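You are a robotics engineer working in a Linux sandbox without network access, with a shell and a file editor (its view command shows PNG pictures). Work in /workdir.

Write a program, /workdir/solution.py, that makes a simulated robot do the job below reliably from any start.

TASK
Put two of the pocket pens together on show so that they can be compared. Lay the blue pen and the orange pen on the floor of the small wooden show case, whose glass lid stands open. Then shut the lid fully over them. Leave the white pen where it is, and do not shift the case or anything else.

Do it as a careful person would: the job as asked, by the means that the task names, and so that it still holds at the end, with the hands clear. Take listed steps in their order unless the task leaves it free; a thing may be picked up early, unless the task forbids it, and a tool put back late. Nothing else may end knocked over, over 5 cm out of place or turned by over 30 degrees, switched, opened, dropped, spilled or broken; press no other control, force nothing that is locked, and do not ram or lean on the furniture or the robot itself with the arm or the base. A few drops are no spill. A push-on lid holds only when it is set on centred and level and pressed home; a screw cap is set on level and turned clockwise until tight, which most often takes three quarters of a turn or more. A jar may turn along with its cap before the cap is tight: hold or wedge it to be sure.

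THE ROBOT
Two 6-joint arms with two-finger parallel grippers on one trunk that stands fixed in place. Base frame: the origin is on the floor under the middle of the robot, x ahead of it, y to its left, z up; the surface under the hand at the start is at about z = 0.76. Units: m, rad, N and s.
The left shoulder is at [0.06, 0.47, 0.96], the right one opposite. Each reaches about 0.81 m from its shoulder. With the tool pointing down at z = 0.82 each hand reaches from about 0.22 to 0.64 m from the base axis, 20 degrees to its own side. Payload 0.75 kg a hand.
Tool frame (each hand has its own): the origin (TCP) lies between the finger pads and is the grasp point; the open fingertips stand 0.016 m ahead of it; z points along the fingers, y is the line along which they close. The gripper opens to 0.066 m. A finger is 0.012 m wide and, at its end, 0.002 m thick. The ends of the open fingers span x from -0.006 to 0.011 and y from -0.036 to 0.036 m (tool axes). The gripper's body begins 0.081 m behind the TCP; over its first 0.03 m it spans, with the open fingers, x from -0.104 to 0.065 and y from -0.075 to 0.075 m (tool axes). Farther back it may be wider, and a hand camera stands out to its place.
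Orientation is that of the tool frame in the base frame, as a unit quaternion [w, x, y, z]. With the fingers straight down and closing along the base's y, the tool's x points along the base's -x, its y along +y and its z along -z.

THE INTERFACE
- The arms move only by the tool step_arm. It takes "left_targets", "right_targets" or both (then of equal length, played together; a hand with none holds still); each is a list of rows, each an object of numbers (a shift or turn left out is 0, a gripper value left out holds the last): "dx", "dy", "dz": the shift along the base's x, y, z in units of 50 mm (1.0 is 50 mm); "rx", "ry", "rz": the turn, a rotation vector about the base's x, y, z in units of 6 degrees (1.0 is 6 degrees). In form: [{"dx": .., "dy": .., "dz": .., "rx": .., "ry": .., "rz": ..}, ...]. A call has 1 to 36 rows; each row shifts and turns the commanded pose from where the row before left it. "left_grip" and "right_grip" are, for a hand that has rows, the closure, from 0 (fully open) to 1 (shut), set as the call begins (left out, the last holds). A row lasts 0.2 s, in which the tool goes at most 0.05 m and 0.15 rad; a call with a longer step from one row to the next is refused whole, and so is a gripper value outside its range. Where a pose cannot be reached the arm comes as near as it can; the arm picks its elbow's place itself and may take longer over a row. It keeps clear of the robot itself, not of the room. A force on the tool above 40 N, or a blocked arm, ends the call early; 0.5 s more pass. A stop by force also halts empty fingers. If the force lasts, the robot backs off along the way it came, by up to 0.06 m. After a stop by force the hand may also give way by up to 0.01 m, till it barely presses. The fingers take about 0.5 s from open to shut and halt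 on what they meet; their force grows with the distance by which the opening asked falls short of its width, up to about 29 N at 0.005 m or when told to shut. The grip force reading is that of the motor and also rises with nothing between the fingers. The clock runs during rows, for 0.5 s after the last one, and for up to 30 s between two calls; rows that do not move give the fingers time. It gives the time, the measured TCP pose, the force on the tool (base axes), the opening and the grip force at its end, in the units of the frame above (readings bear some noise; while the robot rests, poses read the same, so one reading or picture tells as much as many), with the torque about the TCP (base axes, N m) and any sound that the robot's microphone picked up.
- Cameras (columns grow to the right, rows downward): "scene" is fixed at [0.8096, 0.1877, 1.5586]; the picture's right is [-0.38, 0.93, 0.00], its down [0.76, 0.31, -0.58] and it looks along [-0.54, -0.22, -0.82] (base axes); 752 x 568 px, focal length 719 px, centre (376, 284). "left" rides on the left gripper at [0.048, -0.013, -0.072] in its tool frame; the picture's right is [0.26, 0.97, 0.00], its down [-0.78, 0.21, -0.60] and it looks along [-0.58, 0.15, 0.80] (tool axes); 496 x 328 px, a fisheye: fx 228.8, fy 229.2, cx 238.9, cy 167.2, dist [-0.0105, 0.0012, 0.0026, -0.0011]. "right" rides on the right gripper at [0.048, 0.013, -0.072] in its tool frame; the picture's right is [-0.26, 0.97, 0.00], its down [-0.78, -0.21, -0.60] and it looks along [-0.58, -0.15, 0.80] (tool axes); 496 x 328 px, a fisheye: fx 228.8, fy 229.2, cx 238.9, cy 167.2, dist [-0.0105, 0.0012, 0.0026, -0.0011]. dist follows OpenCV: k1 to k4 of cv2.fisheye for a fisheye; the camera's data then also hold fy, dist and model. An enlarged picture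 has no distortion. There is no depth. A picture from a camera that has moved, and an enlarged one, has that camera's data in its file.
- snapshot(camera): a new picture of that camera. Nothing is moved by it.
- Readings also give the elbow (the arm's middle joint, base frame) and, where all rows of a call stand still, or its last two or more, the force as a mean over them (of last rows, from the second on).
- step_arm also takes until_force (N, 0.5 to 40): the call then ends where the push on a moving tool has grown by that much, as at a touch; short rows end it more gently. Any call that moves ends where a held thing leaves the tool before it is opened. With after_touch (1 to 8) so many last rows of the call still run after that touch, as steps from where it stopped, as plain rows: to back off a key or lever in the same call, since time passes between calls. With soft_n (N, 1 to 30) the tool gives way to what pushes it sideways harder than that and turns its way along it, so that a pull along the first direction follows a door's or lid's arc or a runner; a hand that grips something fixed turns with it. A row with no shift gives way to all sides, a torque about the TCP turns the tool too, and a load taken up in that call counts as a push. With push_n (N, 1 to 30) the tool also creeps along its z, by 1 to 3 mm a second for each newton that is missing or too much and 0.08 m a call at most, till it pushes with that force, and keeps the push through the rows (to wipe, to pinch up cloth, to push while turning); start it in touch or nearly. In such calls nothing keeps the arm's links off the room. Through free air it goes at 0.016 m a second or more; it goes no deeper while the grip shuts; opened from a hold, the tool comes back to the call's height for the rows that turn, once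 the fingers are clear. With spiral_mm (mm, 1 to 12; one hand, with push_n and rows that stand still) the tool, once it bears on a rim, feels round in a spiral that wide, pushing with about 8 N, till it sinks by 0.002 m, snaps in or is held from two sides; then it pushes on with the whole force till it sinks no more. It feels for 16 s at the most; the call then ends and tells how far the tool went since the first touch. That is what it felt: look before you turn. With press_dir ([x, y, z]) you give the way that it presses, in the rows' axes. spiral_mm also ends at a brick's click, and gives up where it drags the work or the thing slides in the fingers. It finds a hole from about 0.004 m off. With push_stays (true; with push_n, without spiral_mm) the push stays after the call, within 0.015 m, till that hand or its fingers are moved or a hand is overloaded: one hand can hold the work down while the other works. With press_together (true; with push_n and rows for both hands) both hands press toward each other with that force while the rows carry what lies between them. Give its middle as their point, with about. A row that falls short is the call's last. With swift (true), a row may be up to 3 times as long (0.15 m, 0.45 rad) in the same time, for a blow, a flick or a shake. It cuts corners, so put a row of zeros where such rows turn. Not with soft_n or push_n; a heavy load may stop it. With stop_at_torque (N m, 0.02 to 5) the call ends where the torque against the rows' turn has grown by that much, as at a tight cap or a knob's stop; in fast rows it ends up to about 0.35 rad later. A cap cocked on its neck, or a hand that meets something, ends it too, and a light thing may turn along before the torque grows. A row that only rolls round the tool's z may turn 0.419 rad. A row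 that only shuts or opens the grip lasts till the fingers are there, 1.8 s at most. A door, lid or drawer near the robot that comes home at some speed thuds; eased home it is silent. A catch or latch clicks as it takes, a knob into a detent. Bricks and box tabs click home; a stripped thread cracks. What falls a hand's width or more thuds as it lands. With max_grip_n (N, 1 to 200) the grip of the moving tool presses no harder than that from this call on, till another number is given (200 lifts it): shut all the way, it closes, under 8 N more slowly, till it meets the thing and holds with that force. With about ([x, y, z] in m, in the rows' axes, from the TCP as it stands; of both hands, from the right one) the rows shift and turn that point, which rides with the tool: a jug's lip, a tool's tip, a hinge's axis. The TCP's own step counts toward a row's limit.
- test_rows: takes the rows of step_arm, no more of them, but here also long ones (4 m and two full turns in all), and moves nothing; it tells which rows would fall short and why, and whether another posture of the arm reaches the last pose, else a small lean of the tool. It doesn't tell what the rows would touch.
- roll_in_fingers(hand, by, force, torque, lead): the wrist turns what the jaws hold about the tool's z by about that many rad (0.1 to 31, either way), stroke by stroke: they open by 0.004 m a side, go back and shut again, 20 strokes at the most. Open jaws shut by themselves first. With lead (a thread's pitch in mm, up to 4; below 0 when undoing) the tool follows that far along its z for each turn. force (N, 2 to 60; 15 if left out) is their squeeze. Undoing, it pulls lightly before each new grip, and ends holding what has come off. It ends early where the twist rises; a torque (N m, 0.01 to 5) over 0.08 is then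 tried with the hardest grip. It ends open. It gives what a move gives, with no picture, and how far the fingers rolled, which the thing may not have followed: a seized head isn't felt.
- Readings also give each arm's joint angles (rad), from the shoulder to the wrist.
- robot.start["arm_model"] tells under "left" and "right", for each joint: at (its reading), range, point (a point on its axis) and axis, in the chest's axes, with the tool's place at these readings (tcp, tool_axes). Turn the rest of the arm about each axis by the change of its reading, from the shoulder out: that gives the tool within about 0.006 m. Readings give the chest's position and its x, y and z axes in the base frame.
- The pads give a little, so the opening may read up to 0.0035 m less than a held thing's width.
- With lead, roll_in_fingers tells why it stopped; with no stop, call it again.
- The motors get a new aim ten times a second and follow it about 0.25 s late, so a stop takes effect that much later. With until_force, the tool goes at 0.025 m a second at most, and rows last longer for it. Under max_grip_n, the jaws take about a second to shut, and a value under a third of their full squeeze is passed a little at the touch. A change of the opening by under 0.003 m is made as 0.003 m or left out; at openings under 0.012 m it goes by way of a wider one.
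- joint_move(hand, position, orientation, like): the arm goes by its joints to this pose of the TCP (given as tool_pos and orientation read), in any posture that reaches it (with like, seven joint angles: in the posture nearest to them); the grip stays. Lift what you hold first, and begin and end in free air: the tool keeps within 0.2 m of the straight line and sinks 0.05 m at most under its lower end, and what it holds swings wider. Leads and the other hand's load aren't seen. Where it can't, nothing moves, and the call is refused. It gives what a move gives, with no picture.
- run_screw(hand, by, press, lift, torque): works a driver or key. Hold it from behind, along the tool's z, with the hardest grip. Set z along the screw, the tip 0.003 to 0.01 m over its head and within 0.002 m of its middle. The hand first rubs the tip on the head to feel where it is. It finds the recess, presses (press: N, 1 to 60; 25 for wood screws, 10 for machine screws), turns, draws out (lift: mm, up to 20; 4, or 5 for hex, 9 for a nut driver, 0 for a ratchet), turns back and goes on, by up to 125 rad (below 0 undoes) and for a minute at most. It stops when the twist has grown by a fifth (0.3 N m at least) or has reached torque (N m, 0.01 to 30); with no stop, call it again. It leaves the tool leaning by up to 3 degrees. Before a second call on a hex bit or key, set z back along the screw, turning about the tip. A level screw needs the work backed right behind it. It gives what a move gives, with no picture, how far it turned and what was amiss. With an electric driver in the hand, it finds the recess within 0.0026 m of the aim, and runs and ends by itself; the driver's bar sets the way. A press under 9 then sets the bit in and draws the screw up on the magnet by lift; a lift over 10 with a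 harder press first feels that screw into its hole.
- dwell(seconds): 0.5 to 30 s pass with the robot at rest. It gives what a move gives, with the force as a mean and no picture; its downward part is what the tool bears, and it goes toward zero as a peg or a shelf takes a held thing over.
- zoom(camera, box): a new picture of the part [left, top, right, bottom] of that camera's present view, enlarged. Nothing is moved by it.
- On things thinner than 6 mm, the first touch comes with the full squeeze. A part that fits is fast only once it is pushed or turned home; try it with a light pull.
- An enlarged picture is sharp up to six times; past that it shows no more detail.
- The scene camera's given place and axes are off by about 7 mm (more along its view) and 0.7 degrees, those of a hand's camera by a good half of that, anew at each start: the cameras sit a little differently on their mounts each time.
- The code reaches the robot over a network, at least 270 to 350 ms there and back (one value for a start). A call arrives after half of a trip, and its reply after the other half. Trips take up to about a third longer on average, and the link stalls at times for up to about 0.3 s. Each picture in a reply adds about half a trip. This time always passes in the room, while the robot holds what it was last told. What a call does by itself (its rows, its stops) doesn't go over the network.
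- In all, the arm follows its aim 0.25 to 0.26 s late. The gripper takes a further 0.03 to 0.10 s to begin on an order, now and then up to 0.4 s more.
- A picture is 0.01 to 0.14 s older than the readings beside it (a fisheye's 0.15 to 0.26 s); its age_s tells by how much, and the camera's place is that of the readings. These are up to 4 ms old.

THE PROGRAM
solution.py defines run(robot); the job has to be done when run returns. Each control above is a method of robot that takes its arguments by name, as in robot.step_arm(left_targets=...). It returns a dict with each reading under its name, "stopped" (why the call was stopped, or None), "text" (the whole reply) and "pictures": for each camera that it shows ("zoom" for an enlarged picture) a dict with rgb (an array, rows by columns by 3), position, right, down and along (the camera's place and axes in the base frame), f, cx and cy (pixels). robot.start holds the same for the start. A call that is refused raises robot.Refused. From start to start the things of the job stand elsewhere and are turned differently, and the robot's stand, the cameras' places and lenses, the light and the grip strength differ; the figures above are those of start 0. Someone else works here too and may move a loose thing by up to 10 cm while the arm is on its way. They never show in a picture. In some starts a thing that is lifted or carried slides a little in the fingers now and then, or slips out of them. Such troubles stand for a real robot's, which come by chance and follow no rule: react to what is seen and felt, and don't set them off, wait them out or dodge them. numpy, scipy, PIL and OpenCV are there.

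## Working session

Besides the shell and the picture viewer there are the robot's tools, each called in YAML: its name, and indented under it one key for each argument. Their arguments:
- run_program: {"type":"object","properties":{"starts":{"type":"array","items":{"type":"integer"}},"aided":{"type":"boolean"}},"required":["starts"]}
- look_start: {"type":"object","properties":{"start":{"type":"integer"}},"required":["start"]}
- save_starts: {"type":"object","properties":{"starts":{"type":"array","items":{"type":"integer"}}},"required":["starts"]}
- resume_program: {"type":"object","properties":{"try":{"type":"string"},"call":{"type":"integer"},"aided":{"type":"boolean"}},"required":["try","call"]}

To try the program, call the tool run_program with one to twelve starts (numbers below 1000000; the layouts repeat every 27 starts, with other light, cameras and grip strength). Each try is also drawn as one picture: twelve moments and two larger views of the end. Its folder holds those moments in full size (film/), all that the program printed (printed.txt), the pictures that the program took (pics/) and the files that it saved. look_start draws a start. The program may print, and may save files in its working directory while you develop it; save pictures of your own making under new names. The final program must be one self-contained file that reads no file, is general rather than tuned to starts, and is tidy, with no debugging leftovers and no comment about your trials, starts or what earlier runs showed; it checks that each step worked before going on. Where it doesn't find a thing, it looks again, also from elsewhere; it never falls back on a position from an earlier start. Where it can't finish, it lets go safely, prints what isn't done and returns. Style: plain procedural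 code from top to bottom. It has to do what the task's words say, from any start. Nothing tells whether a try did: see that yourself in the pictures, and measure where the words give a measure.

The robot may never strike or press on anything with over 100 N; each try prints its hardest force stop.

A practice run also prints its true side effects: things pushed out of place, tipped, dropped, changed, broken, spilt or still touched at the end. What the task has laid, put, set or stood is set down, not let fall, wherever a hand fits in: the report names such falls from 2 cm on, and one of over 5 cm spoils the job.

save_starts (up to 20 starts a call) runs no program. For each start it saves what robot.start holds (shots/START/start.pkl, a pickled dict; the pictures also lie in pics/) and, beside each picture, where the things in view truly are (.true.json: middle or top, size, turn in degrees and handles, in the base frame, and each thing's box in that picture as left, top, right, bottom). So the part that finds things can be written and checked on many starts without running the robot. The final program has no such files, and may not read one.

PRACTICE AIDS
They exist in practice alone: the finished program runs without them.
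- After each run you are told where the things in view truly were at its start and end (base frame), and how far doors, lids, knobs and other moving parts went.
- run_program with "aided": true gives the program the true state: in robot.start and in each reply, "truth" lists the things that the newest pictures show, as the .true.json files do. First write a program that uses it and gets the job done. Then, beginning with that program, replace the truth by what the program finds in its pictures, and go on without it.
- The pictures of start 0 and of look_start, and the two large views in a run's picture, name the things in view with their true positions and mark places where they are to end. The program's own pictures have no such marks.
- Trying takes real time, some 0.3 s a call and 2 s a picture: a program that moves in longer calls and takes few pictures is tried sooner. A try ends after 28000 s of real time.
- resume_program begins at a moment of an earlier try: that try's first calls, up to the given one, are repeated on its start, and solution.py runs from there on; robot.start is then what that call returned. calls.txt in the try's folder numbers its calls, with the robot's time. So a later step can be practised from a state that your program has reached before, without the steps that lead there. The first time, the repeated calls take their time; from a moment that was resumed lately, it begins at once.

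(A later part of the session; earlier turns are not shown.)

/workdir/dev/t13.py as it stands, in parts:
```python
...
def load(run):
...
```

run_program:
  starts: [124,125,126,127,128,129,130,131,132,133,134]
  aided: false

```text
start 124: the program ran to its end; ended at 168 s after 94 calls; force stops 0; side effects: none; picture: runs/022_start124/film.png
truly, at the start (base frame, m): blue slider pen middle [0.333, 0.14, 0.765], turned -159.0 degrees; show case floor top [0.38, 0.026, 0.766], turned -90.0 degrees; orange slider pen middle [0.453, -0.192, 0.765], turned -90.0 degrees; show case lid middle [0.451, 0.026, 0.843], turned to 100.0 degrees (shut 0.0, open 100.0); orange pen thumb slider middle [0.453, -0.202, 0.772], slid to 0.0 (shut 0.0, open 0.008); blue pen thumb slider middle [0.323, 0.136, 0.772], slid to 0.0 (shut 0.0, open 0.008); white pen thumb slider middle [0.388, 0.266, 0.772], slid to 0.0 (shut 0.0, open 0.008); white slider pen middle [0.378, 0.266, 0.765], turned 0.0 degrees; show case middle [0.38, 0.026, 0.773], turned -90.0 degrees; capsule cap middle [0.57, -0.297, 0.802], turned -90.0 degrees; steel carabiner middle [0.569, -0.229, 0.767], turned -82.0 degrees; pill capsule middle [0.57, -0.297, 0.782], turned -90.0 degrees; yellow fob light middle [0.567, -0.339, 0.768], turned -29.0 degrees; felt tray middle [0.615, -0.282, 0.768], turned -90.0 degrees
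truly, at the end (base frame, m): blue slider pen middle [0.365, 0.028, 0.771], turned -90.0 degrees; show case floor top [0.383, 0.028, 0.766], turned -91.0 degrees; orange slider pen middle [0.415, 0.026, 0.771], turned -94.0 degrees; show case lid middle [0.382, 0.028, 0.79], turned to -0.0 degrees (shut 0.0, open 100.0); white pen thumb slider middle [0.388, 0.266, 0.772], slid to 0.0 (shut 0.0, open 0.008); white slider pen middle [0.378, 0.266, 0.765], turned 0.0 degrees; capsule cap middle [0.57, -0.297, 0.802], turned -90.0 degrees; pill capsule middle [0.57, -0.297, 0.782], turned -90.0 degrees; yellow fob light middle [0.567, -0.339, 0.768], turned -29.0 degrees; steel carabiner middle [0.569, -0.229, 0.767], turned -82.0 degrees; felt tray middle [0.615, -0.282, 0.768], turned -90.0 degrees; test pad middle [0.612, -0.468, 0.764], turned -93.0 degrees; brass whistle middle [0.64, -0.349, 0.769], turned -6.0 degrees; show case middle [0.383, 0.028, 0.773], turned -91.0 degrees; blue pen thumb slider middle [0.365, 0.018, 0.778], slid to 0.0 (shut 0.0, open 0.008); pocket scale middle [0.622, 0.548, 0.769], turned -93.0 degrees
truly, parts that move: show case lid turns from 0 (shut) to 100 (open) degrees: 100 at the start, -0 to 100 on the way, -0 at the end; orange pen thumb slider slides from 0 (shut) to 8 (open) mm: 0 at the start, 0 to 0 on the way, 0 at the end; blue pen thumb slider slides from 0 (shut) to 8 (open) mm: 0 at the start, 0 to 0 on the way, 0 at the end; white pen thumb slider slides from 0 (shut) to 8 (open) mm: 0 at the start, 0 to 0 on the way, 0 at the end; carabiner gate turns from 0 (shut) to 32 (open) degrees: -0 at the start, -0 to -0 on the way, -0 at the end; turntable key slides from 0 (shut) to 2 (open) mm: -0 at the start, -0 to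 -0 on the way, -0 at the end
Both pens lie in the case and its lid is shut.

start 125: the program ran to its end; ended at 172 s after 95 calls; force stops 0; side effects: none; picture: runs/022_start125/film.png
truly, at the start (base frame, m): blue slider pen middle [0.326, 0.101, 0.765], turned 57.0 degrees; show case floor top [0.432, 0.05, 0.766], turned -90.0 degrees; orange slider pen middle [0.303, -0.14, 0.765], turned -101.0 degrees; show case lid middle [0.503, 0.05, 0.843], turned to 100.0 degrees (shut 0.0, open 100.0); orange pen thumb slider middle [0.301, -0.15, 0.772], slid to 0.0 (shut 0.0, open 0.008); blue pen thumb slider middle [0.332, 0.11, 0.772], slid to 0.0 (shut 0.0, open 0.008); show case middle [0.432, 0.05, 0.773], turned -90.0 degrees; white pen thumb slider middle [0.44, 0.29, 0.772], slid to 0.0 (shut 0.0, open 0.008); white slider pen middle [0.43, 0.29, 0.765], turned 0.0 degrees; carabiner gate middle [0.556, -0.33, 0.767], turned to -0.0 degrees (shut 0.0, open 32.0); steel carabiner middle [0.569, -0.329, 0.767], turned -82.0 degrees
truly, at the end (base frame, m): blue slider pen middle [0.413, 0.05, 0.771], turned 90.0 degrees; show case floor top [0.432, 0.05, 0.766], turned -90.0 degrees; orange slider pen middle [0.462, 0.046, 0.771], turned -91.0 degrees; show case lid middle [0.431, 0.05, 0.79], turned to -0.0 degrees (shut 0.0, open 100.0); white pen thumb slider middle [0.44, 0.29, 0.772], slid to 0.0 (shut 0.0, open 0.008); white slider pen middle [0.43, 0.29, 0.765], turned 0.0 degrees; capsule cap middle [0.57, -0.397, 0.802], turned -90.0 degrees; carabiner gate middle [0.556, -0.33, 0.767], turned to -0.0 degrees (shut 0.0, open 32.0); pill capsule middle [0.57, -0.397, 0.782], turned -90.0 degrees; steel carabiner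 middle [0.569, -0.329, 0.767], turned -82.0 degrees; yellow fob light middle [0.567, -0.439, 0.768], turned -29.0 degrees; felt tray middle [0.615, -0.382, 0.768], turned -90.0 degrees; blue pen thumb slider middle [0.413, 0.06, 0.778], slid to 0.0 (shut 0.0, open 0.008); show case middle [0.432, 0.05, 0.773], turned -90.0 degrees; brass whistle middle [0.64, -0.449, 0.769], turned -6.0 degrees; orange pen thumb slider middle [0.461, 0.036, 0.778], slid to 0.0 (shut 0.0, open 0.008)
truly, parts that move: show case lid turns from 0 (shut) to 100 (open) degrees: 100 at the start, -0 to 100 on the way, -0 at the end; orange pen thumb slider slides from 0 (shut) to 8 (open) mm: 0 at the start, 0 to 0 on the way, 0 at the end; blue pen thumb slider slides from 0 (shut) to 8 (open) mm: 0 at the start, 0 to 0 on the way, 0 at the end; white pen thumb slider slides from 0 (shut) to 8 (open) mm: 0 at the start, 0 to 0 on the way, 0 at the end; carabiner gate turns from 0 (shut) to 32 (open) degrees: -0 at the start, -0 to -0 on the way, -0 at the end; scale power key slides from 0 (shut) to 2 (open) mm: -0 at the start, -0 to -0 on the way, -0 at the end
Both pens lie in the case and its lid is shut.

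start 126: the program ran to its end; ended at 158 s after 92 calls; force stops 0; side effects: none; picture: runs/022_start126/film.png
truly, at the start (base frame, m): blue slider pen middle [0.51, 0.139, 0.765], turned -24.0 degrees; show case floor top [0.43, -0.05, 0.766], turned -90.0 degrees; orange slider pen middle [0.409, -0.194, 0.765], turned 33.0 degrees; show case lid middle [0.501, -0.05, 0.843], turned to 100.0 degrees (shut 0.0, open 100.0); orange pen thumb slider middle [0.418, -0.189, 0.772], slid to 0.0 (shut 0.0, open 0.008); show case middle [0.43, -0.05, 0.773], turned -90.0 degrees; white slider pen middle [0.428, 0.19, 0.765], turned 0.0 degrees; white pen thumb slider middle [0.438, 0.19, 0.772], slid to 0.0 (shut 0.0, open 0.008); blue pen thumb slider middle [0.52, 0.135, 0.772], slid to 0.0 (shut 0.0, open 0.008); carabiner gate middle [0.606, -0.33, 0.767], turned to -0.0 degrees (shut 0.0, open 32.0)
truly, at the end (base frame, m): blue slider pen middle [0.408, -0.057, 0.771], turned -91.0 degrees; show case floor top [0.43, -0.05, 0.766], turned -90.0 degrees; orange slider pen middle [0.451, -0.052, 0.771], turned 89.0 degrees; show case lid middle [0.429, -0.05, 0.79], turned to -0.0 degrees (shut 0.0, open 100.0); white pen thumb slider middle [0.438, 0.19, 0.772], slid to 0.0 (shut 0.0, open 0.008); white slider pen middle [0.428, 0.19, 0.765], turned 0.0 degrees; capsule cap middle [0.62, -0.397, 0.802], turned -90.0 degrees; carabiner gate middle [0.606, -0.33, 0.767], turned to -0.0 degrees (shut 0.0, open 32.0); pill capsule middle [0.62, -0.397, 0.782], turned -90.0 degrees; blue pen thumb slider middle [0.408, -0.067, 0.778], slid to 0.0 (shut 0.0, open 0.008); steel carabiner middle [0.619, -0.329, 0.767], turned -82.0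 degrees; yellow fob light middle [0.617, -0.439, 0.768], turned -29.0 degrees; show case middle [0.43, -0.05, 0.773], turned -90.0 degrees; orange pen thumb slider middle [0.452, -0.042, 0.778], slid to 0.0 (shut 0.0, open 0.008); felt tray middle [0.665, -0.382, 0.768], turned -90.0 degrees
truly, parts that move: show case lid turns from 0 (shut) to 100 (open) degrees: 100 at the start, -0 to 100 on the way, -0 at the end; orange pen thumb slider slides from 0 (shut) to 8 (open) mm: 0 at the start, 0 to 0 on the way, 0 at the end; white pen thumb slider slides from 0 (shut) to 8 (open) mm: 0 at the start, 0 to 0 on the way, 0 at the end; blue pen thumb slider slides from 0 (shut) to 8 (open) mm: 0 at the start, 0 to 0 on the way, 0 at the end; carabiner gate turns from 0 (shut) to 32 (open) degrees: -0 at the start, -0 to -0 on the way, -0 at the end; tare key slides from 0 (shut) to 2 (open) mm: -0 at the start, -0 to -0 on the way, -0 at the end; scale power key slides from 0 (shut) to 2 (open) mm: -0 at the start, -0 to -0 on the way, -0 at the end; fob light button slides from 0 (shut) to 2 (open) mm: -0 at the start, -0 to -0 on the way, -0 at the end
Both pens lie in the case and its lid is shut.

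start 127: the program ran to its end; ended at 231 s after 129 calls; force stops 0; side effects: none; picture: runs/022_start127/film.png
truly, at the start (base frame, m): blue slider pen middle [0.472, 0.243, 0.765], turned -80.0 degrees; show case floor top [0.38, 0.112, 0.766], turned -90.0 degrees; orange slider pen middle [0.455, -0.026, 0.765], turned -9.0 degrees; show case lid middle [0.451, 0.112, 0.843], turned to 100.0 degrees (shut 0.0, open 100.0); orange pen thumb slider middle [0.465, -0.027, 0.772], slid to 0.0 (shut 0.0, open 0.008); show case middle [0.38, 0.112, 0.773], turned -90.0 degrees; white pen thumb slider middle [0.388, 0.352, 0.772], slid to 0.0 (shut 0.0, open 0.008); white slider pen middle [0.378, 0.352, 0.765], turned 0.0 degrees; blue pen thumb slider middle [0.473, 0.233, 0.772], slid to 0.0 (shut 0.0, open 0.008); tare key middle [0.576, 0.416, 0.777], slid to -0.0 (shut 0.0, open 0.002); steel carabiner middle [0.569, -0.329, 0.767], turned -82.0 degrees; scale power key middle [0.58, 0.484, 0.777], slid to -0.0 (shut 0.0, open 0.002); capsule cap middle [0.57, -0.397, 0.802], turned -90.0 degrees
truly, at the end (base frame, m): blue slider pen middle [0.367, 0.106, 0.771], turned -91.0 degrees; show case floor top [0.38, 0.112, 0.766], turned -90.0 degrees; orange slider pen middle [0.4, 0.12, 0.771], turned 90.0 degrees; show case lid middle [0.379, 0.112, 0.79], turned to -0.0 degrees (shut 0.0, open 100.0); white slider pen middle [0.378, 0.352, 0.765], turned 0.0 degrees; capsule cap middle [0.57, -0.397, 0.802], turned -90.0 degrees; orange pen thumb slider middle [0.395, 0.131, 0.775], slid to 0.0 (shut 0.0, open 0.008); pill capsule middle [0.57, -0.397, 0.782], turned -90.0 degrees; tare key middle [0.576, 0.416, 0.777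], slid to -0.0 (shut 0.0, open 0.002); steel carabiner middle [0.569, -0.329, 0.767], turned -82.0 degrees; show case middle [0.38, 0.112, 0.773], turned -90.0 degrees; blue pen thumb slider middle [0.367, 0.096, 0.778], slid to 0.0 (shut 0.0, open 0.008); yellow fob light middle [0.567, -0.439, 0.768], turned -29.0 degrees; scale power key middle [0.58, 0.484, 0.777], slid to -0.0 (shut 0.0, open 0.002); felt tray middle [0.615, -0.382, 0.768], turned -90.0 degrees; pocket scale middle [0.622, 0.448, 0.769], turned -93.0 degrees
truly, parts that move: show case lid turns from 0 (shut) to 100 (open) degrees: 100 at the start, -0 to 100 on the way, -0 at the end; orange pen thumb slider slides from 0 (shut) to 8 (open) mm: 0 at the start, 0 to 0 on the way, 0 at the end; white pen thumb slider slides from 0 (shut) to 8 (open) mm: 0 at the start, 0 to 0 on the way, 0 at the end; blue pen thumb slider slides from 0 (shut) to 8 (open) mm: 0 at the start, 0 to 0 on the way, 0 at the end; tare key slides from 0 (shut) to 2 (open) mm: -0 at the start, -0 to -0 on the way, -0 at the end; scale power key slides from 0 (shut) to 2 (open) mm: -0 at the start, -0 to -0 on the way, -0 at the end; lifting lever turns from 0 (shut) to 38 (open) degrees: -0 at the start, -0 to -0 on the way, -0 at the end; gauge plunger slides from 0 (shut) to 30 (open) mm: -0 at the start, -0 to -0 on the way, -0 at the end
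Trying again: there is no clear way for the left hand
Both pens lie in the case and its lid is shut.

start 128: the program ran to its end; ended at 174 s after 93 calls; force stops 0; side effects: none; picture: runs/022_start128/film.png
truly, at the start (base frame, m): blue slider pen middle [0.336, 0.194, 0.765], turned 10.0 degrees; show case floor top [0.38, 0.056, 0.766], turned -90.0 degrees; orange slider pen middle [0.43, -0.186, 0.765], turned 110.0 degrees; show case lid middle [0.451, 0.056, 0.843], turned to 100.0 degrees (shut 0.0, open 100.0); blue pen thumb slider middle [0.346, 0.195, 0.772], slid to 0.0 (shut 0.0, open 0.008); orange pen thumb slider middle [0.426, -0.176, 0.772], slid to 0.0 (shut 0.0, open 0.008); show case middle [0.38, 0.056, 0.773], turned -90.0 degrees; white pen thumb slider middle [0.388, 0.296, 0.772], slid to 0.0 (shut 0.0, open 0.008); white slider pen middle [0.378, 0.296, 0.765], turned 0.0 degrees
truly, at the end (base frame, m): blue slider pen middle [0.361, 0.057, 0.771], turned -90.0 degrees; show case floor top [0.38, 0.056, 0.766], turned -90.0 degrees; orange slider pen middle [0.404, 0.059, 0.771], turned 89.0 degrees; show case lid middle [0.379, 0.056, 0.79], turned to -0.0 degrees (shut 0.0, open 100.0); white pen thumb slider middle [0.388, 0.296, 0.772], slid to 0.0 (shut 0.0, open 0.008); white slider pen middle [0.378, 0.296, 0.765], turned 0.0 degrees; capsule cap middle [0.57, -0.497, 0.802], turned -90.0 degrees; steel carabiner middle [0.569, -0.429, 0.767], turned -82.0 degrees; pill capsule middle [0.57, -0.497, 0.782], turned -90.0 degrees; pocket scale middle [0.622, 0.348, 0.769], turned -93.0 degrees; orange pen thumb slider middle [0.405, 0.069, 0.778], slid to 0.0 (shut 0.0, open 0.008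); yellow fob light middle [0.567, -0.539, 0.768], turned -29.0 degrees; felt tray middle [0.615, -0.482, 0.768], turned -90.0 degrees; blue pen thumb slider middle [0.361, 0.046, 0.778], slid to 0.0 (shut 0.0, open 0.008); show case middle [0.38, 0.056, 0.773], turned -90.0 degrees; brass whistle middle [0.64, -0.55, 0.769], turned -6.0 degrees
truly, parts that move: show case lid turns from 0 (shut) to 100 (open) degrees: 100 at the start, -0 to 100 on the way, -0 at the end; blue pen thumb slider slides from 0 (shut) to 8 (open) mm: 0 at the start, 0 to 0 on the way, 0 at the end; orange pen thumb slider slides from 0 (shut) to 8 (open) mm: 0 at the start, 0 to 0 on the way, 0 at the end; white pen thumb slider slides from 0 (shut) to 8 (open) mm: 0 at the start, 0 to 0 on the way, 0 at the end; tare key slides from 0 (shut) to 2 (open) mm: -0 at the start, -0 to -0 on the way, -0 at the end; lifting lever turns from 0 (shut) to 38 (open) degrees: -0 at the start, -0 to -0 on the way, -0 at the end
Both pens lie in the case and its lid is shut.

start 129: the program ran to its end; ended at 166 s after 89 calls; force stops 0; side effects: none; picture: runs/022_start129/film.png
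truly, at the start (base frame, m): blue slider pen middle [0.424, 0.203, 0.765], turned 157.0 degrees; show case floor top [0.43, 0.017, 0.766], turned -90.0 degrees; orange slider pen middle [0.509, -0.197, 0.765], turned 127.0 degrees; show case lid middle [0.501, 0.017, 0.843], turned to 100.0 degrees (shut 0.0, open 100.0); blue pen thumb slider middle [0.414, 0.207, 0.772], slid to 0.0 (shut 0.0, open 0.008); show case middle [0.43, 0.017, 0.773], turned -90.0 degrees; white pen thumb slider middle [0.438, 0.257, 0.772], slid to 0.0 (shut 0.0, open 0.008); white slider pen middle [0.428, 0.257, 0.765], turned 0.0 degrees; orange pen thumb slider middle [0.503, -0.188, 0.772], slid to 0.0 (shut 0.0, open 0.008); carabiner gate middle [0.606, -0.28, 0.767], turned to -0.0 degrees (shut 0.0, open 32.0); steel carabiner middle [0.619, -0.279, 0.767], turned -82.0 degrees; capsule cap middle [0.62, -0.347, 0.802], turned -90.0 degrees
truly, at the end (base frame, m): blue slider pen middle [0.408, 0.018, 0.771], turned 90.0 degrees; show case floor top [0.43, 0.017, 0.766], turned -90.0 degrees; orange slider pen middle [0.455, 0.017, 0.771], turned 91.0 degrees; show case lid middle [0.429, 0.017, 0.79], turned to -0.0 degrees (shut 0.0, open 100.0); capsule cap middle [0.62, -0.347, 0.802], turned -90.0 degrees; pill capsule middle [0.62, -0.347, 0.782], turned -90.0 degrees; carabiner gate middle [0.606, -0.28, 0.767], turned to -0.0 degrees (shut 0.0, open 32.0); yellow fob light middle [0.617, -0.389, 0.768], turned -29.0 degrees; steel carabiner middle [0.619, -0.279, 0.767], turned -82.0 degrees; tare key middle [0.626, 0.466, 0.777], slid to -0.0 (shut 0.0, open 0.002); blue pen thumb slider middle [0.408, 0.028, 0.778], slid to 0.0 (shut 0.0, open 0.008); felt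 tray middle [0.665, -0.332, 0.768], turned -90.0 degrees; orange pen thumb slider middle [0.455, 0.027, 0.778], slid to 0.0 (shut 0.0, open 0.008); show case middle [0.43, 0.017, 0.773], turned -90.0 degrees; brass whistle middle [0.69, -0.399, 0.769], turned -6.0 degrees; test pad middle [0.662, -0.518, 0.764], turned -93.0 degrees
truly, parts that move: show case lid turns from 0 (shut) to 100 (open) degrees: 100 at the start, -0 to 100 on the way, -0 at the end; blue pen thumb slider slides from 0 (shut) to 8 (open) mm: 0 at the start, 0 to 0 on the way, 0 at the end; white pen thumb slider slides from 0 (shut) to 8 (open) mm: 0 at the start, 0 to 0 on the way, 0 at the end; orange pen thumb slider slides from 0 (shut) to 8 (open) mm: 0 at the start, 0 to 0 on the way, 0 at the end; carabiner gate turns from 0 (shut) to 32 (open) degrees: -0 at the start, -0 to -0 on the way, -0 at the end; tare key slides from 0 (shut) to 2 (open) mm: -0 at the start, -0 to -0 on the way, -0 at the end; scale power key slides from 0 (shut) to 2 (open) mm: -0 at the start, -0 to -0 on the way, -0 at the end
Both pens lie in the case and its lid is shut.

start 130: the program ran to its end; ended at 183 s after 105 calls; force stops 0; side effects: none; picture: runs/022_start130/film.png
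truly, at the start (base frame, m): blue slider pen middle [0.455, 0.195, 0.765], turned 68.0 degrees; show case floor top [0.48, 0.032, 0.766], turned -90.0 degrees; orange slider pen middle [0.407, -0.199, 0.765], turned 148.0 degrees; show case lid middle [0.551, 0.032, 0.843], turned to 100.0 degrees (shut 0.0, open 100.0); show case middle [0.48, 0.032, 0.773], turned -90.0 degrees; blue pen thumb slider middle [0.459, 0.205, 0.772], slid to 0.0 (shut 0.0, open 0.008); white slider pen middle [0.478, 0.272, 0.765], turned 0.0 degrees; white pen thumb slider middle [0.488, 0.272, 0.772], slid to 0.0 (shut 0.0, open 0.008)
truly, at the end (base frame, m): blue slider pen middle [0.462, 0.033, 0.771], turned 91.0 degrees; show case floor top [0.48, 0.032, 0.766], turned -90.0 degrees; orange slider pen middle [0.505, 0.029, 0.771], turned 89.0 degrees; show case lid middle [0.479, 0.032, 0.79], turned to -0.0 degrees (shut 0.0, open 100.0); white slider pen middle [0.478, 0.272, 0.765], turned 0.0 degrees; white pen thumb slider middle [0.488, 0.272, 0.772], slid to 0.0 (shut 0.0, open 0.008); blue pen thumb slider middle [0.462, 0.043, 0.778], slid to 0.0 (shut 0.0, open 0.008); scale power key middle [0.68, 0.284, 0.777], slid to -0.0 (shut 0.0, open 0.002); orange pen thumb slider middle [0.505, 0.04, 0.778], slid to 0.0 (shut 0.0, open 0.008); show case middle [0.48, 0.032, 0.773], turned -90.0 degrees; tare key middle [0.676, 0.216, 0.777], slid to -0.0 (shut 0.0, open 0.002)
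truly, parts that move: show case lid turns from 0 (shut) to 100 (open) degrees: 100 at the start, -0 to 100 on the way, -0 at the end; blue pen thumb slider slides from 0 (shut) to 8 (open) mm: 0 at the start, 0 to 0 on the way, 0 at the end; white pen thumb slider slides from 0 (shut) to 8 (open) mm: 0 at the start, 0 to 0 on the way, 0 at the end; tare key slides from 0 (shut) to 2 (open) mm: -0 at the start, -0 to -0 on the way, -0 at the end; scale power key slides from 0 (shut) to 2 (open) mm: -0 at the start, -0 to -0 on the way, -0 at the end; contact arm turns from 0 (shut) to 78 (open) degrees: -0 at the start, -0 to -0 on the way, -0 at the end; gauge plunger slides from 0 (shut) to 30 (open) mm: -0 at the start, -0 to -0 on the way, -0 at the end; lifting lever turns from 0 (shut) to 38 (open) degrees: -0 at the start, -0 to -0 on the way, -0 at the end
Both pens lie in the case and its lid is shut.

start 131: the program ran to its end; ended at 399 s after 181 calls; force stops 0; side effects: case was pushed out of place; picture: runs/022_start131/film.png
truly, at the start (base frame, m): blue slider pen middle [0.368, 0.202, 0.765], turned -140.0 degrees; show case floor top [0.33, 0.027, 0.766], turned -90.0 degrees; orange slider pen middle [0.432, -0.13, 0.765], turned -74.0 degrees; show case lid middle [0.401, 0.027, 0.843], turned to 100.0 degrees (shut 0.0, open 100.0); orange pen thumb slider middle [0.435, -0.14, 0.772], slid to 0.0 (shut 0.0, open 0.008); show case middle [0.33, 0.027, 0.773], turned -90.0 degrees; blue pen thumb slider middle [0.36, 0.196, 0.772], slid to 0.0 (shut 0.0, open 0.008); white pen thumb slider middle [0.338, 0.267, 0.772], slid to 0.0 (shut 0.0, open 0.008); white slider pen middle [0.328, 0.267, 0.765], turned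 0.0 degrees; carabiner gate middle [0.506, -0.28, 0.767], turned to -0.0 degrees (shut 0.0, open 32.0); steel carabiner middle [0.519, -0.279, 0.767], turned -82.0 degrees; capsule cap middle [0.52, -0.347, 0.802], turned -90.0 degrees; pill capsule middle [0.52, -0.347, 0.782], turned -90.0 degrees; felt tray middle [0.565, -0.332, 0.768], turned -90.0 degrees; yellow fob light middle [0.517, -0.389, 0.768], turned -29.0 degrees
truly, at the end (base frame, m): blue slider pen middle [0.338, 0.14, 0.771], turned -86.0 degrees; show case floor top [0.352, 0.144, 0.766], turned -86.0 degrees; orange slider pen middle [0.373, 0.154, 0.771], turned -85.0 degrees; show case lid middle [0.423, 0.149, 0.843], turned to 100.0 degrees (shut 0.0, open 100.0); white pen thumb slider middle [0.338, 0.267, 0.772], slid to 0.0 (shut 0.0, open 0.008); white slider pen middle [0.328, 0.267, 0.765], turned 0.0 degrees; capsule cap middle [0.52, -0.347, 0.802], turned -90.0 degrees; pill capsule middle [0.52, -0.347, 0.782], turned -90.0 degrees; yellow fob light middle [0.517, -0.389, 0.768], turned -29.0 degrees; carabiner gate middle [0.506, -0.28, 0.767], turned to -0.0 degrees (shut 0.0, open 32.0); orange pen thumb slider middle [0.374, 0.143, 0.778], slid to 0.0 (shut 0.0, open 0.008); show case middle [0.352, 0.144, 0.773], turned -86.0 degrees; steel carabiner middle [0.519, -0.279, 0.767], turned -82.0 degrees; blue pen thumb slider middle [0.345, 0.13, 0.775], slid to 0.0 (shut 0.0, open 0.008); felt tray middle [0.565, -0.332, 0.768], turned -90.0 degrees; brass whistle middle [0.59, -0.399, 0.769], turned -6.0 degrees
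truly, parts that move: show case lid turns from 0 (shut) to 100 (open) degrees: 100 at the start, 100 to 100 on the way, 100 at the end; orange pen thumb slider slides from 0 (shut) to 8 (open) mm: 0 at the start, 0 to 0 on the way, 0 at the end; blue pen thumb slider slides from 0 (shut) to 8 (open) mm: 0 at the start, 0 to 0 on the way, 0 at the end; white pen thumb slider slides from 0 (shut) to 8 (open) mm: 0 at the start, 0 to 0 on the way, 0 at the end; carabiner gate turns from 0 (shut) to 32 (open) degrees: -0 at the start, -0 to -0 on the way, -0 at the end; turntable platter turns from 0 (shut) to 360 (open) degrees: -0 at the start, -0 to -0 on the way, -0 at the end
Trying again: the right arm was stopped: stopped in row 5 (right hand): the held thing left the tool; the commanded pose is now the measured one
Trying again: the case has been moved
Not done: the lid is not shut

start 132: the program ran to its end; ended at 168 s after 89 calls; force stops 0; side effects: none; picture: runs/022_start132/film.png
truly, at the start (base frame, m): blue slider pen middle [0.452, 0.137, 0.765], turned 91.0 degrees; show case floor top [0.33, 0.032, 0.766], turned -90.0 degrees; orange slider pen middle [0.372, -0.103, 0.765], turned 27.0 degrees; show case lid middle [0.401, 0.032, 0.843], turned to 100.0 degrees (shut 0.0, open 100.0); orange pen thumb slider middle [0.381, -0.098, 0.772], slid to 0.0 (shut 0.0, open 0.008); show case middle [0.33, 0.032, 0.773], turned -90.0 degrees; white pen thumb slider middle [0.338, 0.272, 0.772], slid to 0.0 (shut 0.0, open 0.008); white slider pen middle [0.328, 0.272, 0.765], turned 0.0 degrees; blue pen thumb slider middle [0.452, 0.147, 0.772], slid to 0.0 (shut 0.0, open 0.008); tare key middle [0.526, 0.266, 0.777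], slid to -0.0 (shut 0.0, open 0.002); scale power key middle [0.53, 0.334, 0.777], slid to -0.0 (shut 0.0, open 0.002); pocket scale middle [0.572, 0.298, 0.769], turned -93.0 degrees
truly, at the end (base frame, m): blue slider pen middle [0.315, 0.027, 0.771], turned 89.0 degrees; show case floor top [0.33, 0.032, 0.766], turned -90.0 degrees; orange slider pen middle [0.355, 0.035, 0.771], turned 90.0 degrees; show case lid middle [0.329, 0.032, 0.79], turned to -0.0 degrees (shut 0.0, open 100.0); white slider pen middle [0.328, 0.272, 0.765], turned 0.0 degrees; scale power key middle [0.53, 0.334, 0.777], slid to -0.0 (shut 0.0, open 0.002); tare key middle [0.526, 0.266, 0.777], slid to -0.0 (shut 0.0, open 0.002); steel carabiner middle [0.519, -0.479, 0.767], turned -82.0 degrees; capsule cap middle [0.52, -0.547, 0.802], turned -90.0 degrees; pill capsule middle [0.52, -0.547, 0.782], turned -90.0 degrees; pocket scale middle [0.572, 0.298, 0.769], turned -93.0 degrees; check weight middle [0.595, 0.39, 0.772], turned -90.0 degrees; digital caliper middle [0.532, 0.541, 0.763], turned -88.0 degrees; felt tray middle [0.565, -0.532, 0.768], turned -90.0 degrees; steel setting block middle [0.608, 0.465, 0.765], turned -78.0 degrees; orange pen thumb slider middle [0.349, 0.046, 0.775], slid to 0.0 (shut 0.0, open 0.008)
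truly, parts that move: show case lid turns from 0 (shut) to 100 (open) degrees: 100 at the start, -0 to 100 on the way, -0 at the end; orange pen thumb slider slides from 0 (shut) to 8 (open) mm: 0 at the start, 0 to 0 on the way, 0 at the end; white pen thumb slider slides from 0 (shut) to 8 (open) mm: 0 at the start, 0 to 0 on the way, 0 at the end; blue pen thumb slider slides from 0 (shut) to 8 (open) mm: 0 at the start, 0 to 0 on the way, 0 at the end; tare key slides from 0 (shut) to 2 (open) mm: -0 at the start, -0 to -0 on the way, -0 at the end; scale power key slides from 0 (shut) to 2 (open) mm: -0 at the start, -0 to -0 on the way, -0 at the end; carabiner gate turns from 0 (shut) to 32 (open) degrees: -0 at the start, -0 to -0 on the way, -0 at the end; lifting lever turns from 0 (shut) to 38 (open) degrees: -0 at the start, -0 to -0 on the way, -0 at the end
Both pens lie in the case and its lid is shut.

start 133: the program ran to its end; ended at 158 s after 88 calls; force stops 0; side effects: none; picture: runs/022_start133/film.png
truly, at the start (base frame, m): blue slider pen middle [0.32, 0.174, 0.765], turned 101.0 degrees; show case floor top [0.38, 0.025, 0.766], turned -90.0 degrees; orange slider pen middle [0.451, -0.215, 0.765], turned 58.0 degrees; show case lid middle [0.451, 0.025, 0.843], turned to 100.0 degrees (shut 0.0, open 100.0); blue pen thumb slider middle [0.318, 0.184, 0.772], slid to 0.0 (shut 0.0, open 0.008); show case middle [0.38, 0.025, 0.773], turned -90.0 degrees; white pen thumb slider middle [0.388, 0.265, 0.772], slid to 0.0 (shut 0.0, open 0.008); white slider pen middle [0.378, 0.265, 0.765], turned 0.0 degrees; orange pen thumb slider middle [0.456, -0.206, 0.772], slid to 0.0 (shut 0.0, open 0.008)
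truly, at the end (base frame, m): blue slider pen middle [0.363, 0.021, 0.771], turned 90.0 degrees; show case floor top [0.38, 0.025, 0.766], turned -90.0 degrees; orange slider pen middle [0.408, 0.024, 0.771], turned 90.0 degrees; show case lid middle [0.379, 0.025, 0.79], turned to -0.0 degrees (shut 0.0, open 100.0); white pen thumb slider middle [0.388, 0.265, 0.772], slid to 0.0 (shut 0.0, open 0.008); white slider pen middle [0.378, 0.265, 0.765], turned 0.0 degrees; capsule cap middle [0.57, -0.297, 0.802], turned -90.0 degrees; pill capsule middle [0.57, -0.297, 0.782], turned -90.0 degrees; yellow fob light middle [0.567, -0.339, 0.768], turned -29.0 degrees; steel carabiner middle [0.569, -0.229, 0.767], turned -82.0 degrees; felt tray middle [0.615, -0.282, 0.768], turned -90.0 degrees; test pad middle [0.612, -0.468, 0.764], turned -93.0 degrees; brass whistle middle [0.64, -0.349, 0.769], turned -6.0 degrees; blue pen thumb slider middle [0.363, 0.032, 0.778], slid to 0.0 (shut 0.0, open 0.008); orange pen thumb slider middle [0.408, 0.035, 0.778], slid to 0.0 (shut 0.0, open 0.008); show case middle [0.38, 0.025, 0.773], turned -90.0 degrees
truly, parts that move: show case lid turns from 0 (shut) to 100 (open) degrees: 100 at the start, -0 to 100 on the way, -0 at the end; blue pen thumb slider slides from 0 (shut) to 8 (open) mm: 0 at the start, 0 to 0.1 on the way, 0 at the end; white pen thumb slider slides from 0 (shut) to 8 (open) mm: 0 at the start, 0 to 0 on the way, 0 at the end; orange pen thumb slider slides from 0 (shut) to 8 (open) mm: 0 at the start, 0 to 0 on the way, 0 at the end; fob light button slides from 0 (shut) to 2 (open) mm: -0 at the start, -0 to -0 on the way, -0 at the end; carabiner gate turns from 0 (shut) to 32 (open) degrees: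 -0 at the start, -0 to -0 on the way, -0 at the end; scale power key slides from 0 (shut) to 2 (open) mm: -0 at the start, -0 to -0 on the way, -0 at the end; turntable key slides from 0 (shut) to 2 (open) mm: -0 at the start, -0 to -0 on the way, -0 at the end
Both pens lie in the case and its lid is shut.

start 134: the program ran to its end; ended at 163 s after 89 calls; force stops 0; side effects: none; picture: runs/022_start134/film.png
truly, at the start (base frame, m): blue slider pen middle [0.418, 0.199, 0.765], turned 1.0 degrees; show case floor top [0.43, 0.035, 0.766], turned -90.0 degrees; orange slider pen middle [0.501, -0.192, 0.765], turned 30.0 degrees; show case lid middle [0.501, 0.035, 0.843], turned to 100.0 degrees (shut 0.0, open 100.0); show case middle [0.43, 0.035, 0.773], turned -90.0 degrees; orange pen thumb slider middle [0.51, -0.187, 0.772], slid to 0.0 (shut 0.0, open 0.008); blue pen thumb slider middle [0.428, 0.199, 0.772], slid to 0.0 (shut 0.0, open 0.008); carabiner gate middle [0.606, -0.18, 0.767], turned to -0.0 degrees (shut 0.0, open 32.0); capsule cap middle [0.62, -0.247, 0.802], turned -90.0 degrees; steel carabiner middle [0.619, -0.179, 0.767], turned -82.0 degrees; pill capsule middle [0.62, -0.247, 0.782], turned -90.0 degrees; white slider pen middle [0.428, 0.275, 0.765], turned 0.0 degrees; white pen thumb slider middle [0.438, 0.275, 0.772], slid to 0.0 (shut 0.0, open 0.008); yellow fob light middle [0.617, -0.289, 0.768], turned -29.0 degrees; felt tray middle [0.665, -0.232, 0.768], turned -90.0 degrees
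truly, at the end (base frame, m): blue slider pen middle [0.41, 0.037, 0.771], turned -90.0 degrees; show case floor top [0.43, 0.035, 0.766], turned -90.0 degrees; orange slider pen middle [0.454, 0.033, 0.771], turned 89.0 degrees; show case lid middle [0.429, 0.035, 0.79], turned to -0.0 degrees (shut 0.0, open 100.0); white slider pen middle [0.428, 0.275, 0.765], turned 0.0 degrees; white pen thumb slider middle [0.438, 0.275, 0.772], slid to 0.0 (shut 0.0, open 0.008); capsule cap middle [0.62, -0.247, 0.802], turned -90.0 degrees; yellow fob light middle [0.617, -0.289, 0.768], turned -29.0 degrees; pill capsule middle [0.62, -0.247, 0.782], turned -90.0 degrees; carabiner gate middle [0.606, -0.18, 0.767], turned to -0.0 degrees (shut 0.0, open 32.0); orange pen thumb slider middle [0.454, 0.043, 0.778], slid to 0.0 (shut 0.0, open 0.008); blue pen thumb slider middle [0.41, 0.026, 0.778], slid to 0.0 (shut 0.0, open 0.008); show case middle [0.43, 0.035, 0.773], turned -90.0 degrees; steel carabiner middle [0.619, -0.179, 0.767], turned -82.0 degrees; test pad middle [0.662, -0.418, 0.764], turned -93.0 degrees
truly, parts that move: show case lid turns from 0 (shut) to 100 (open) degrees: 100 at the start, -0 to 100 on the way, -0 at the end; orange pen thumb slider slides from 0 (shut) to 8 (open) mm: 0 at the start, 0 to 0 on the way, 0 at the end; blue pen thumb slider slides from 0 (shut) to 8 (open) mm: 0 at the start, 0 to 0 on the way, 0 at the end; carabiner gate turns from 0 (shut) to 32 (open) degrees: -0 at the start, -0 to -0 on the way, -0 at the end; white pen thumb slider slides from 0 (shut) to 8 (open) mm: 0 at the start, 0 to 0 on the way, 0 at the end
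Both pens lie in the case and its lid is shut.
```

View /workdir/runs/022_start131/film.png

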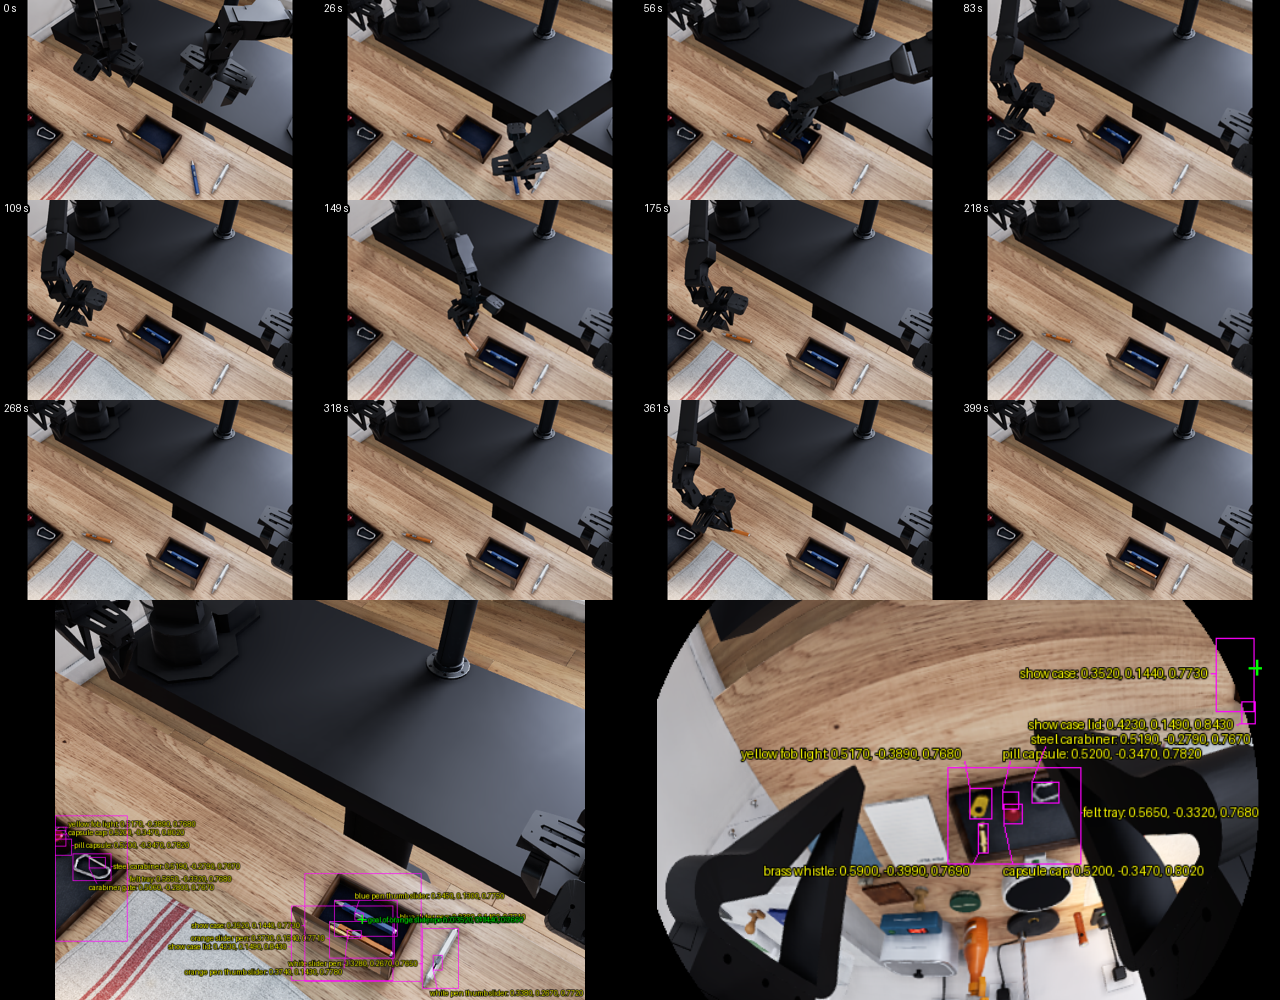

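```bash
cd /workdir && awk '{printf "%s:%s%s ", $1,$2,substr($4,2,1)}' runs/022_start131/calls.txt; echo; ls runs/022_start131/pics | grep png | tr '\n' ' '; cat dev/t34.py
```

```text
1:0.2n 2:7.8t 3:8.2n 4:13.1t 5:13.4n 6:17.6t 7:17.9n 8:20.5t 9:22.4t 10:23.7t 11:24.1n 12:25.9t 13:27.4t 14:28.8t 15:30.1t 16:31.2t 17:32.7t 18:34.8t 19:35.2n 20:36.7n 21:41.9t 22:43.2t 23:43.6n 24:44.9n 25:46.8t 26:48.5t 27:50.0t 28:51.3t 29:52.6t 30:53.7t 31:55.6t 32:57.9t 33:58.4n 34:61.1t 35:63.6t 36:64.0n 37:71.7t 38:72.1n 39:77.8t 40:78.2n 41:83.4t 42:83.8n 43:87.0t 44:88.9t 45:90.2t 46:90.5n 47:92.4t 48:93.9t 49:95.2t 50:96.7t 51:98.0t 52:99.6t 53:101.9t 54:103.3t 55:105.5t 56:105.9n 57:109.4n 58:113.2t 59:115.8t 60:116.2n 61:121.2t 62:121.6n 63:124.6t 64:126.5t 65:128.0t 66:128.3n 67:130.4t 68:131.9t 69:133.3t 70:134.6t 71:135.8t 72:137.2t 73:139.3t 74:140.6t 75:141.0n 76:142.4n 77:149.2t 78:150.6t 79:151.9t 80:153.3t 81:153.7n 82:156.0t 83:160.2t 84:161.4t 85:163.1t 86:164.9t 87:166.4t 88:167.8t 89:169.0t 90:170.1t 91:172.5t 92:174.6t 93:175.0n 94:178.3n 95:182.8t 96:185.3t 97:185.8n 98:192.3t 99:192.7n 100:197.5t 101:197.9n 102:204.3t 103:204.7n 104:210.9t 105:211.4n 106:217.7t 107:218.0n 108:222.6t 109:223.1n 110:229.2t 111:229.8n 112:236.2t 113:236.6n 114:243.0t 115:243.3n 116:248.0t 117:248.4n 118:254.6t 119:255.0n 120:261.2t 121:261.5n 122:267.8t 123:268.1n 124:272.7t 125:273.1n 126:279.1t 127:279.5n 128:285.6t 129:286.0n 130:292.3t 131:292.6n 132:297.3t 133:297.6n 134:303.9t 135:304.3n 136:310.6t 137:311.1n 138:317.3t 139:317.7n 140:322.3t 141:322.7n 142:329.0t 143:329.4n 144:335.7t 145:336.2n 146:341.6t 147:342.0n 148:344.8t 149:346.7t 150:348.0t 151:348.3n 152:350.4t 153:351.9t 154:353.2t 155:354.6t 156:356.0t 157:357.1t 158:358.6t 159:360.7t 160:361.1n 161:362.4n 162:368.6t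 163:369.9t 164:370.3n 165:371.6n 166:373.5t 167:375.2t 168:376.7t 169:378.0t 170:379.3t 171:380.6t 172:381.9t 173:383.2t 174:384.3t 175:385.8t 176:387.9t 177:388.2n 178:390.9t 179:392.6t 180:392.9n 181:398.9t 
000_left.png 000_right.png 000_scene.png 001_scene.png 004_scene.png 006_left.png 009_left.png 014_left.png 024_scene.png 025_left.png 029_scene.png 030_left.png 041_scene.png 045_left.png 048_scene.png 051_right.png 054_right.png 059_right.png 072_scene.png 073_scene.png 077_right.png 079_right.png 084_right.png 095_scene.png 096_right.png 102_scene.png 116_scene.png 117_scene.png 120_right.png 123_scene.png 125_left.png 128_scene.png 130_right.png 133_scene.png 135_left.png 137_scene.png 139_right.png 142_scene.png 144_left.png 146_scene.png 148_right.png 150_scene.png 152_left.png 154_scene.png 156_right.png 158_scene.png 160_left.png 162_scene.png 164_right.png 166_scene.png 168_left.png 170_scene.png 172_right.png 174_right.png 179_right.png 188_scene.png 189_right.png 192_scene.png 193_right.png 205_scene.png 208_right.png import pickle,sys,numpy as np
run,a,b,name=sys.argv[1],float(sys.argv[2]),float(sys.argv[3]),sys.argv[4]; st,calls=pickle.load(open(f'runs/{run}/calls.pkl','rb')); t=0
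for i,(n,k,r) in enumerate(calls):
    t=r.get('t',t)
    if a<=t<=b:
        T={x['name']:x for x in r.get('truth') or []}; h=[h for h in('left','right') if h+'_targets' in k]
        print(i+1,t,n,k.get('camera') or '',r.get(h[0]+'_tool_pos') if h else '',r.get(h[0]+'_opening') if h else '',[(q[:6],T[q]['centre'],T[q]['yaw'],T[q].get('tilt')) for q in(name+' slider pen','show case') if q in T])
```

```bash
cd /workdir && ls runs/022_start131/film; python3 - <<'E'
import cv2,numpy as np,glob,json
d='runs/022_start131/'
a=cv2.imread(glob.glob(d+'film/*149s.png')[0]); print(a.shape)
s=cv2.imread(d+'pics/095_scene.png'); s2=cv2.imread(d+'pics/102_scene.png')
crop=lambda im,x,y: cv2.resize(im[y:y+164,x:x+248],None,fx=2,fy=2,interpolation=cv2.INTER_CUBIC)
top=np.hstack([cv2.imread(d+f'pics/{n}.png') for n in ('084_right','096_right')])
bot=np.hstack([crop(s,60,290),crop(s2,260,320)])
cv2.imwrite('dev/m1.png',np.vstack([top,bot]))
for n in ('025_left','030_left','084_right','096_right','189_right','193_right'):
    j=json.load(open(d+f'pics/{n}.json')); print(n,j['position'],j['along'])
E
```

```text
00_0s.png
01_26s.png
02_56s.png
03_83s.png
04_109s.png
05_149s.png
06_175s.png
07_218s.png
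08_268s.png
09_318s.png
10_361s.png
11_399s.png
(400, 640, 3)
025_left [0.4061, 0.2525, 0.8937] [-0.4006, -0.5022, -0.7663]
030_left [0.3028, 0.0871, 0.8898] [0.1556, -0.6044, -0.7813]
084_right [0.4429, -0.2121, 0.8596] [-0.079, 0.7689, -0.6344]
096_right [0.4445, -0.2103, 0.8841] [-0.0843, 0.772, -0.6301]
189_right [0.4511, -0.2269, 0.865] [-0.1199, 0.9048, -0.4087]
193_right [0.3471, 0.0427, 0.8514] [0.2456, 0.9127, -0.3265]
```

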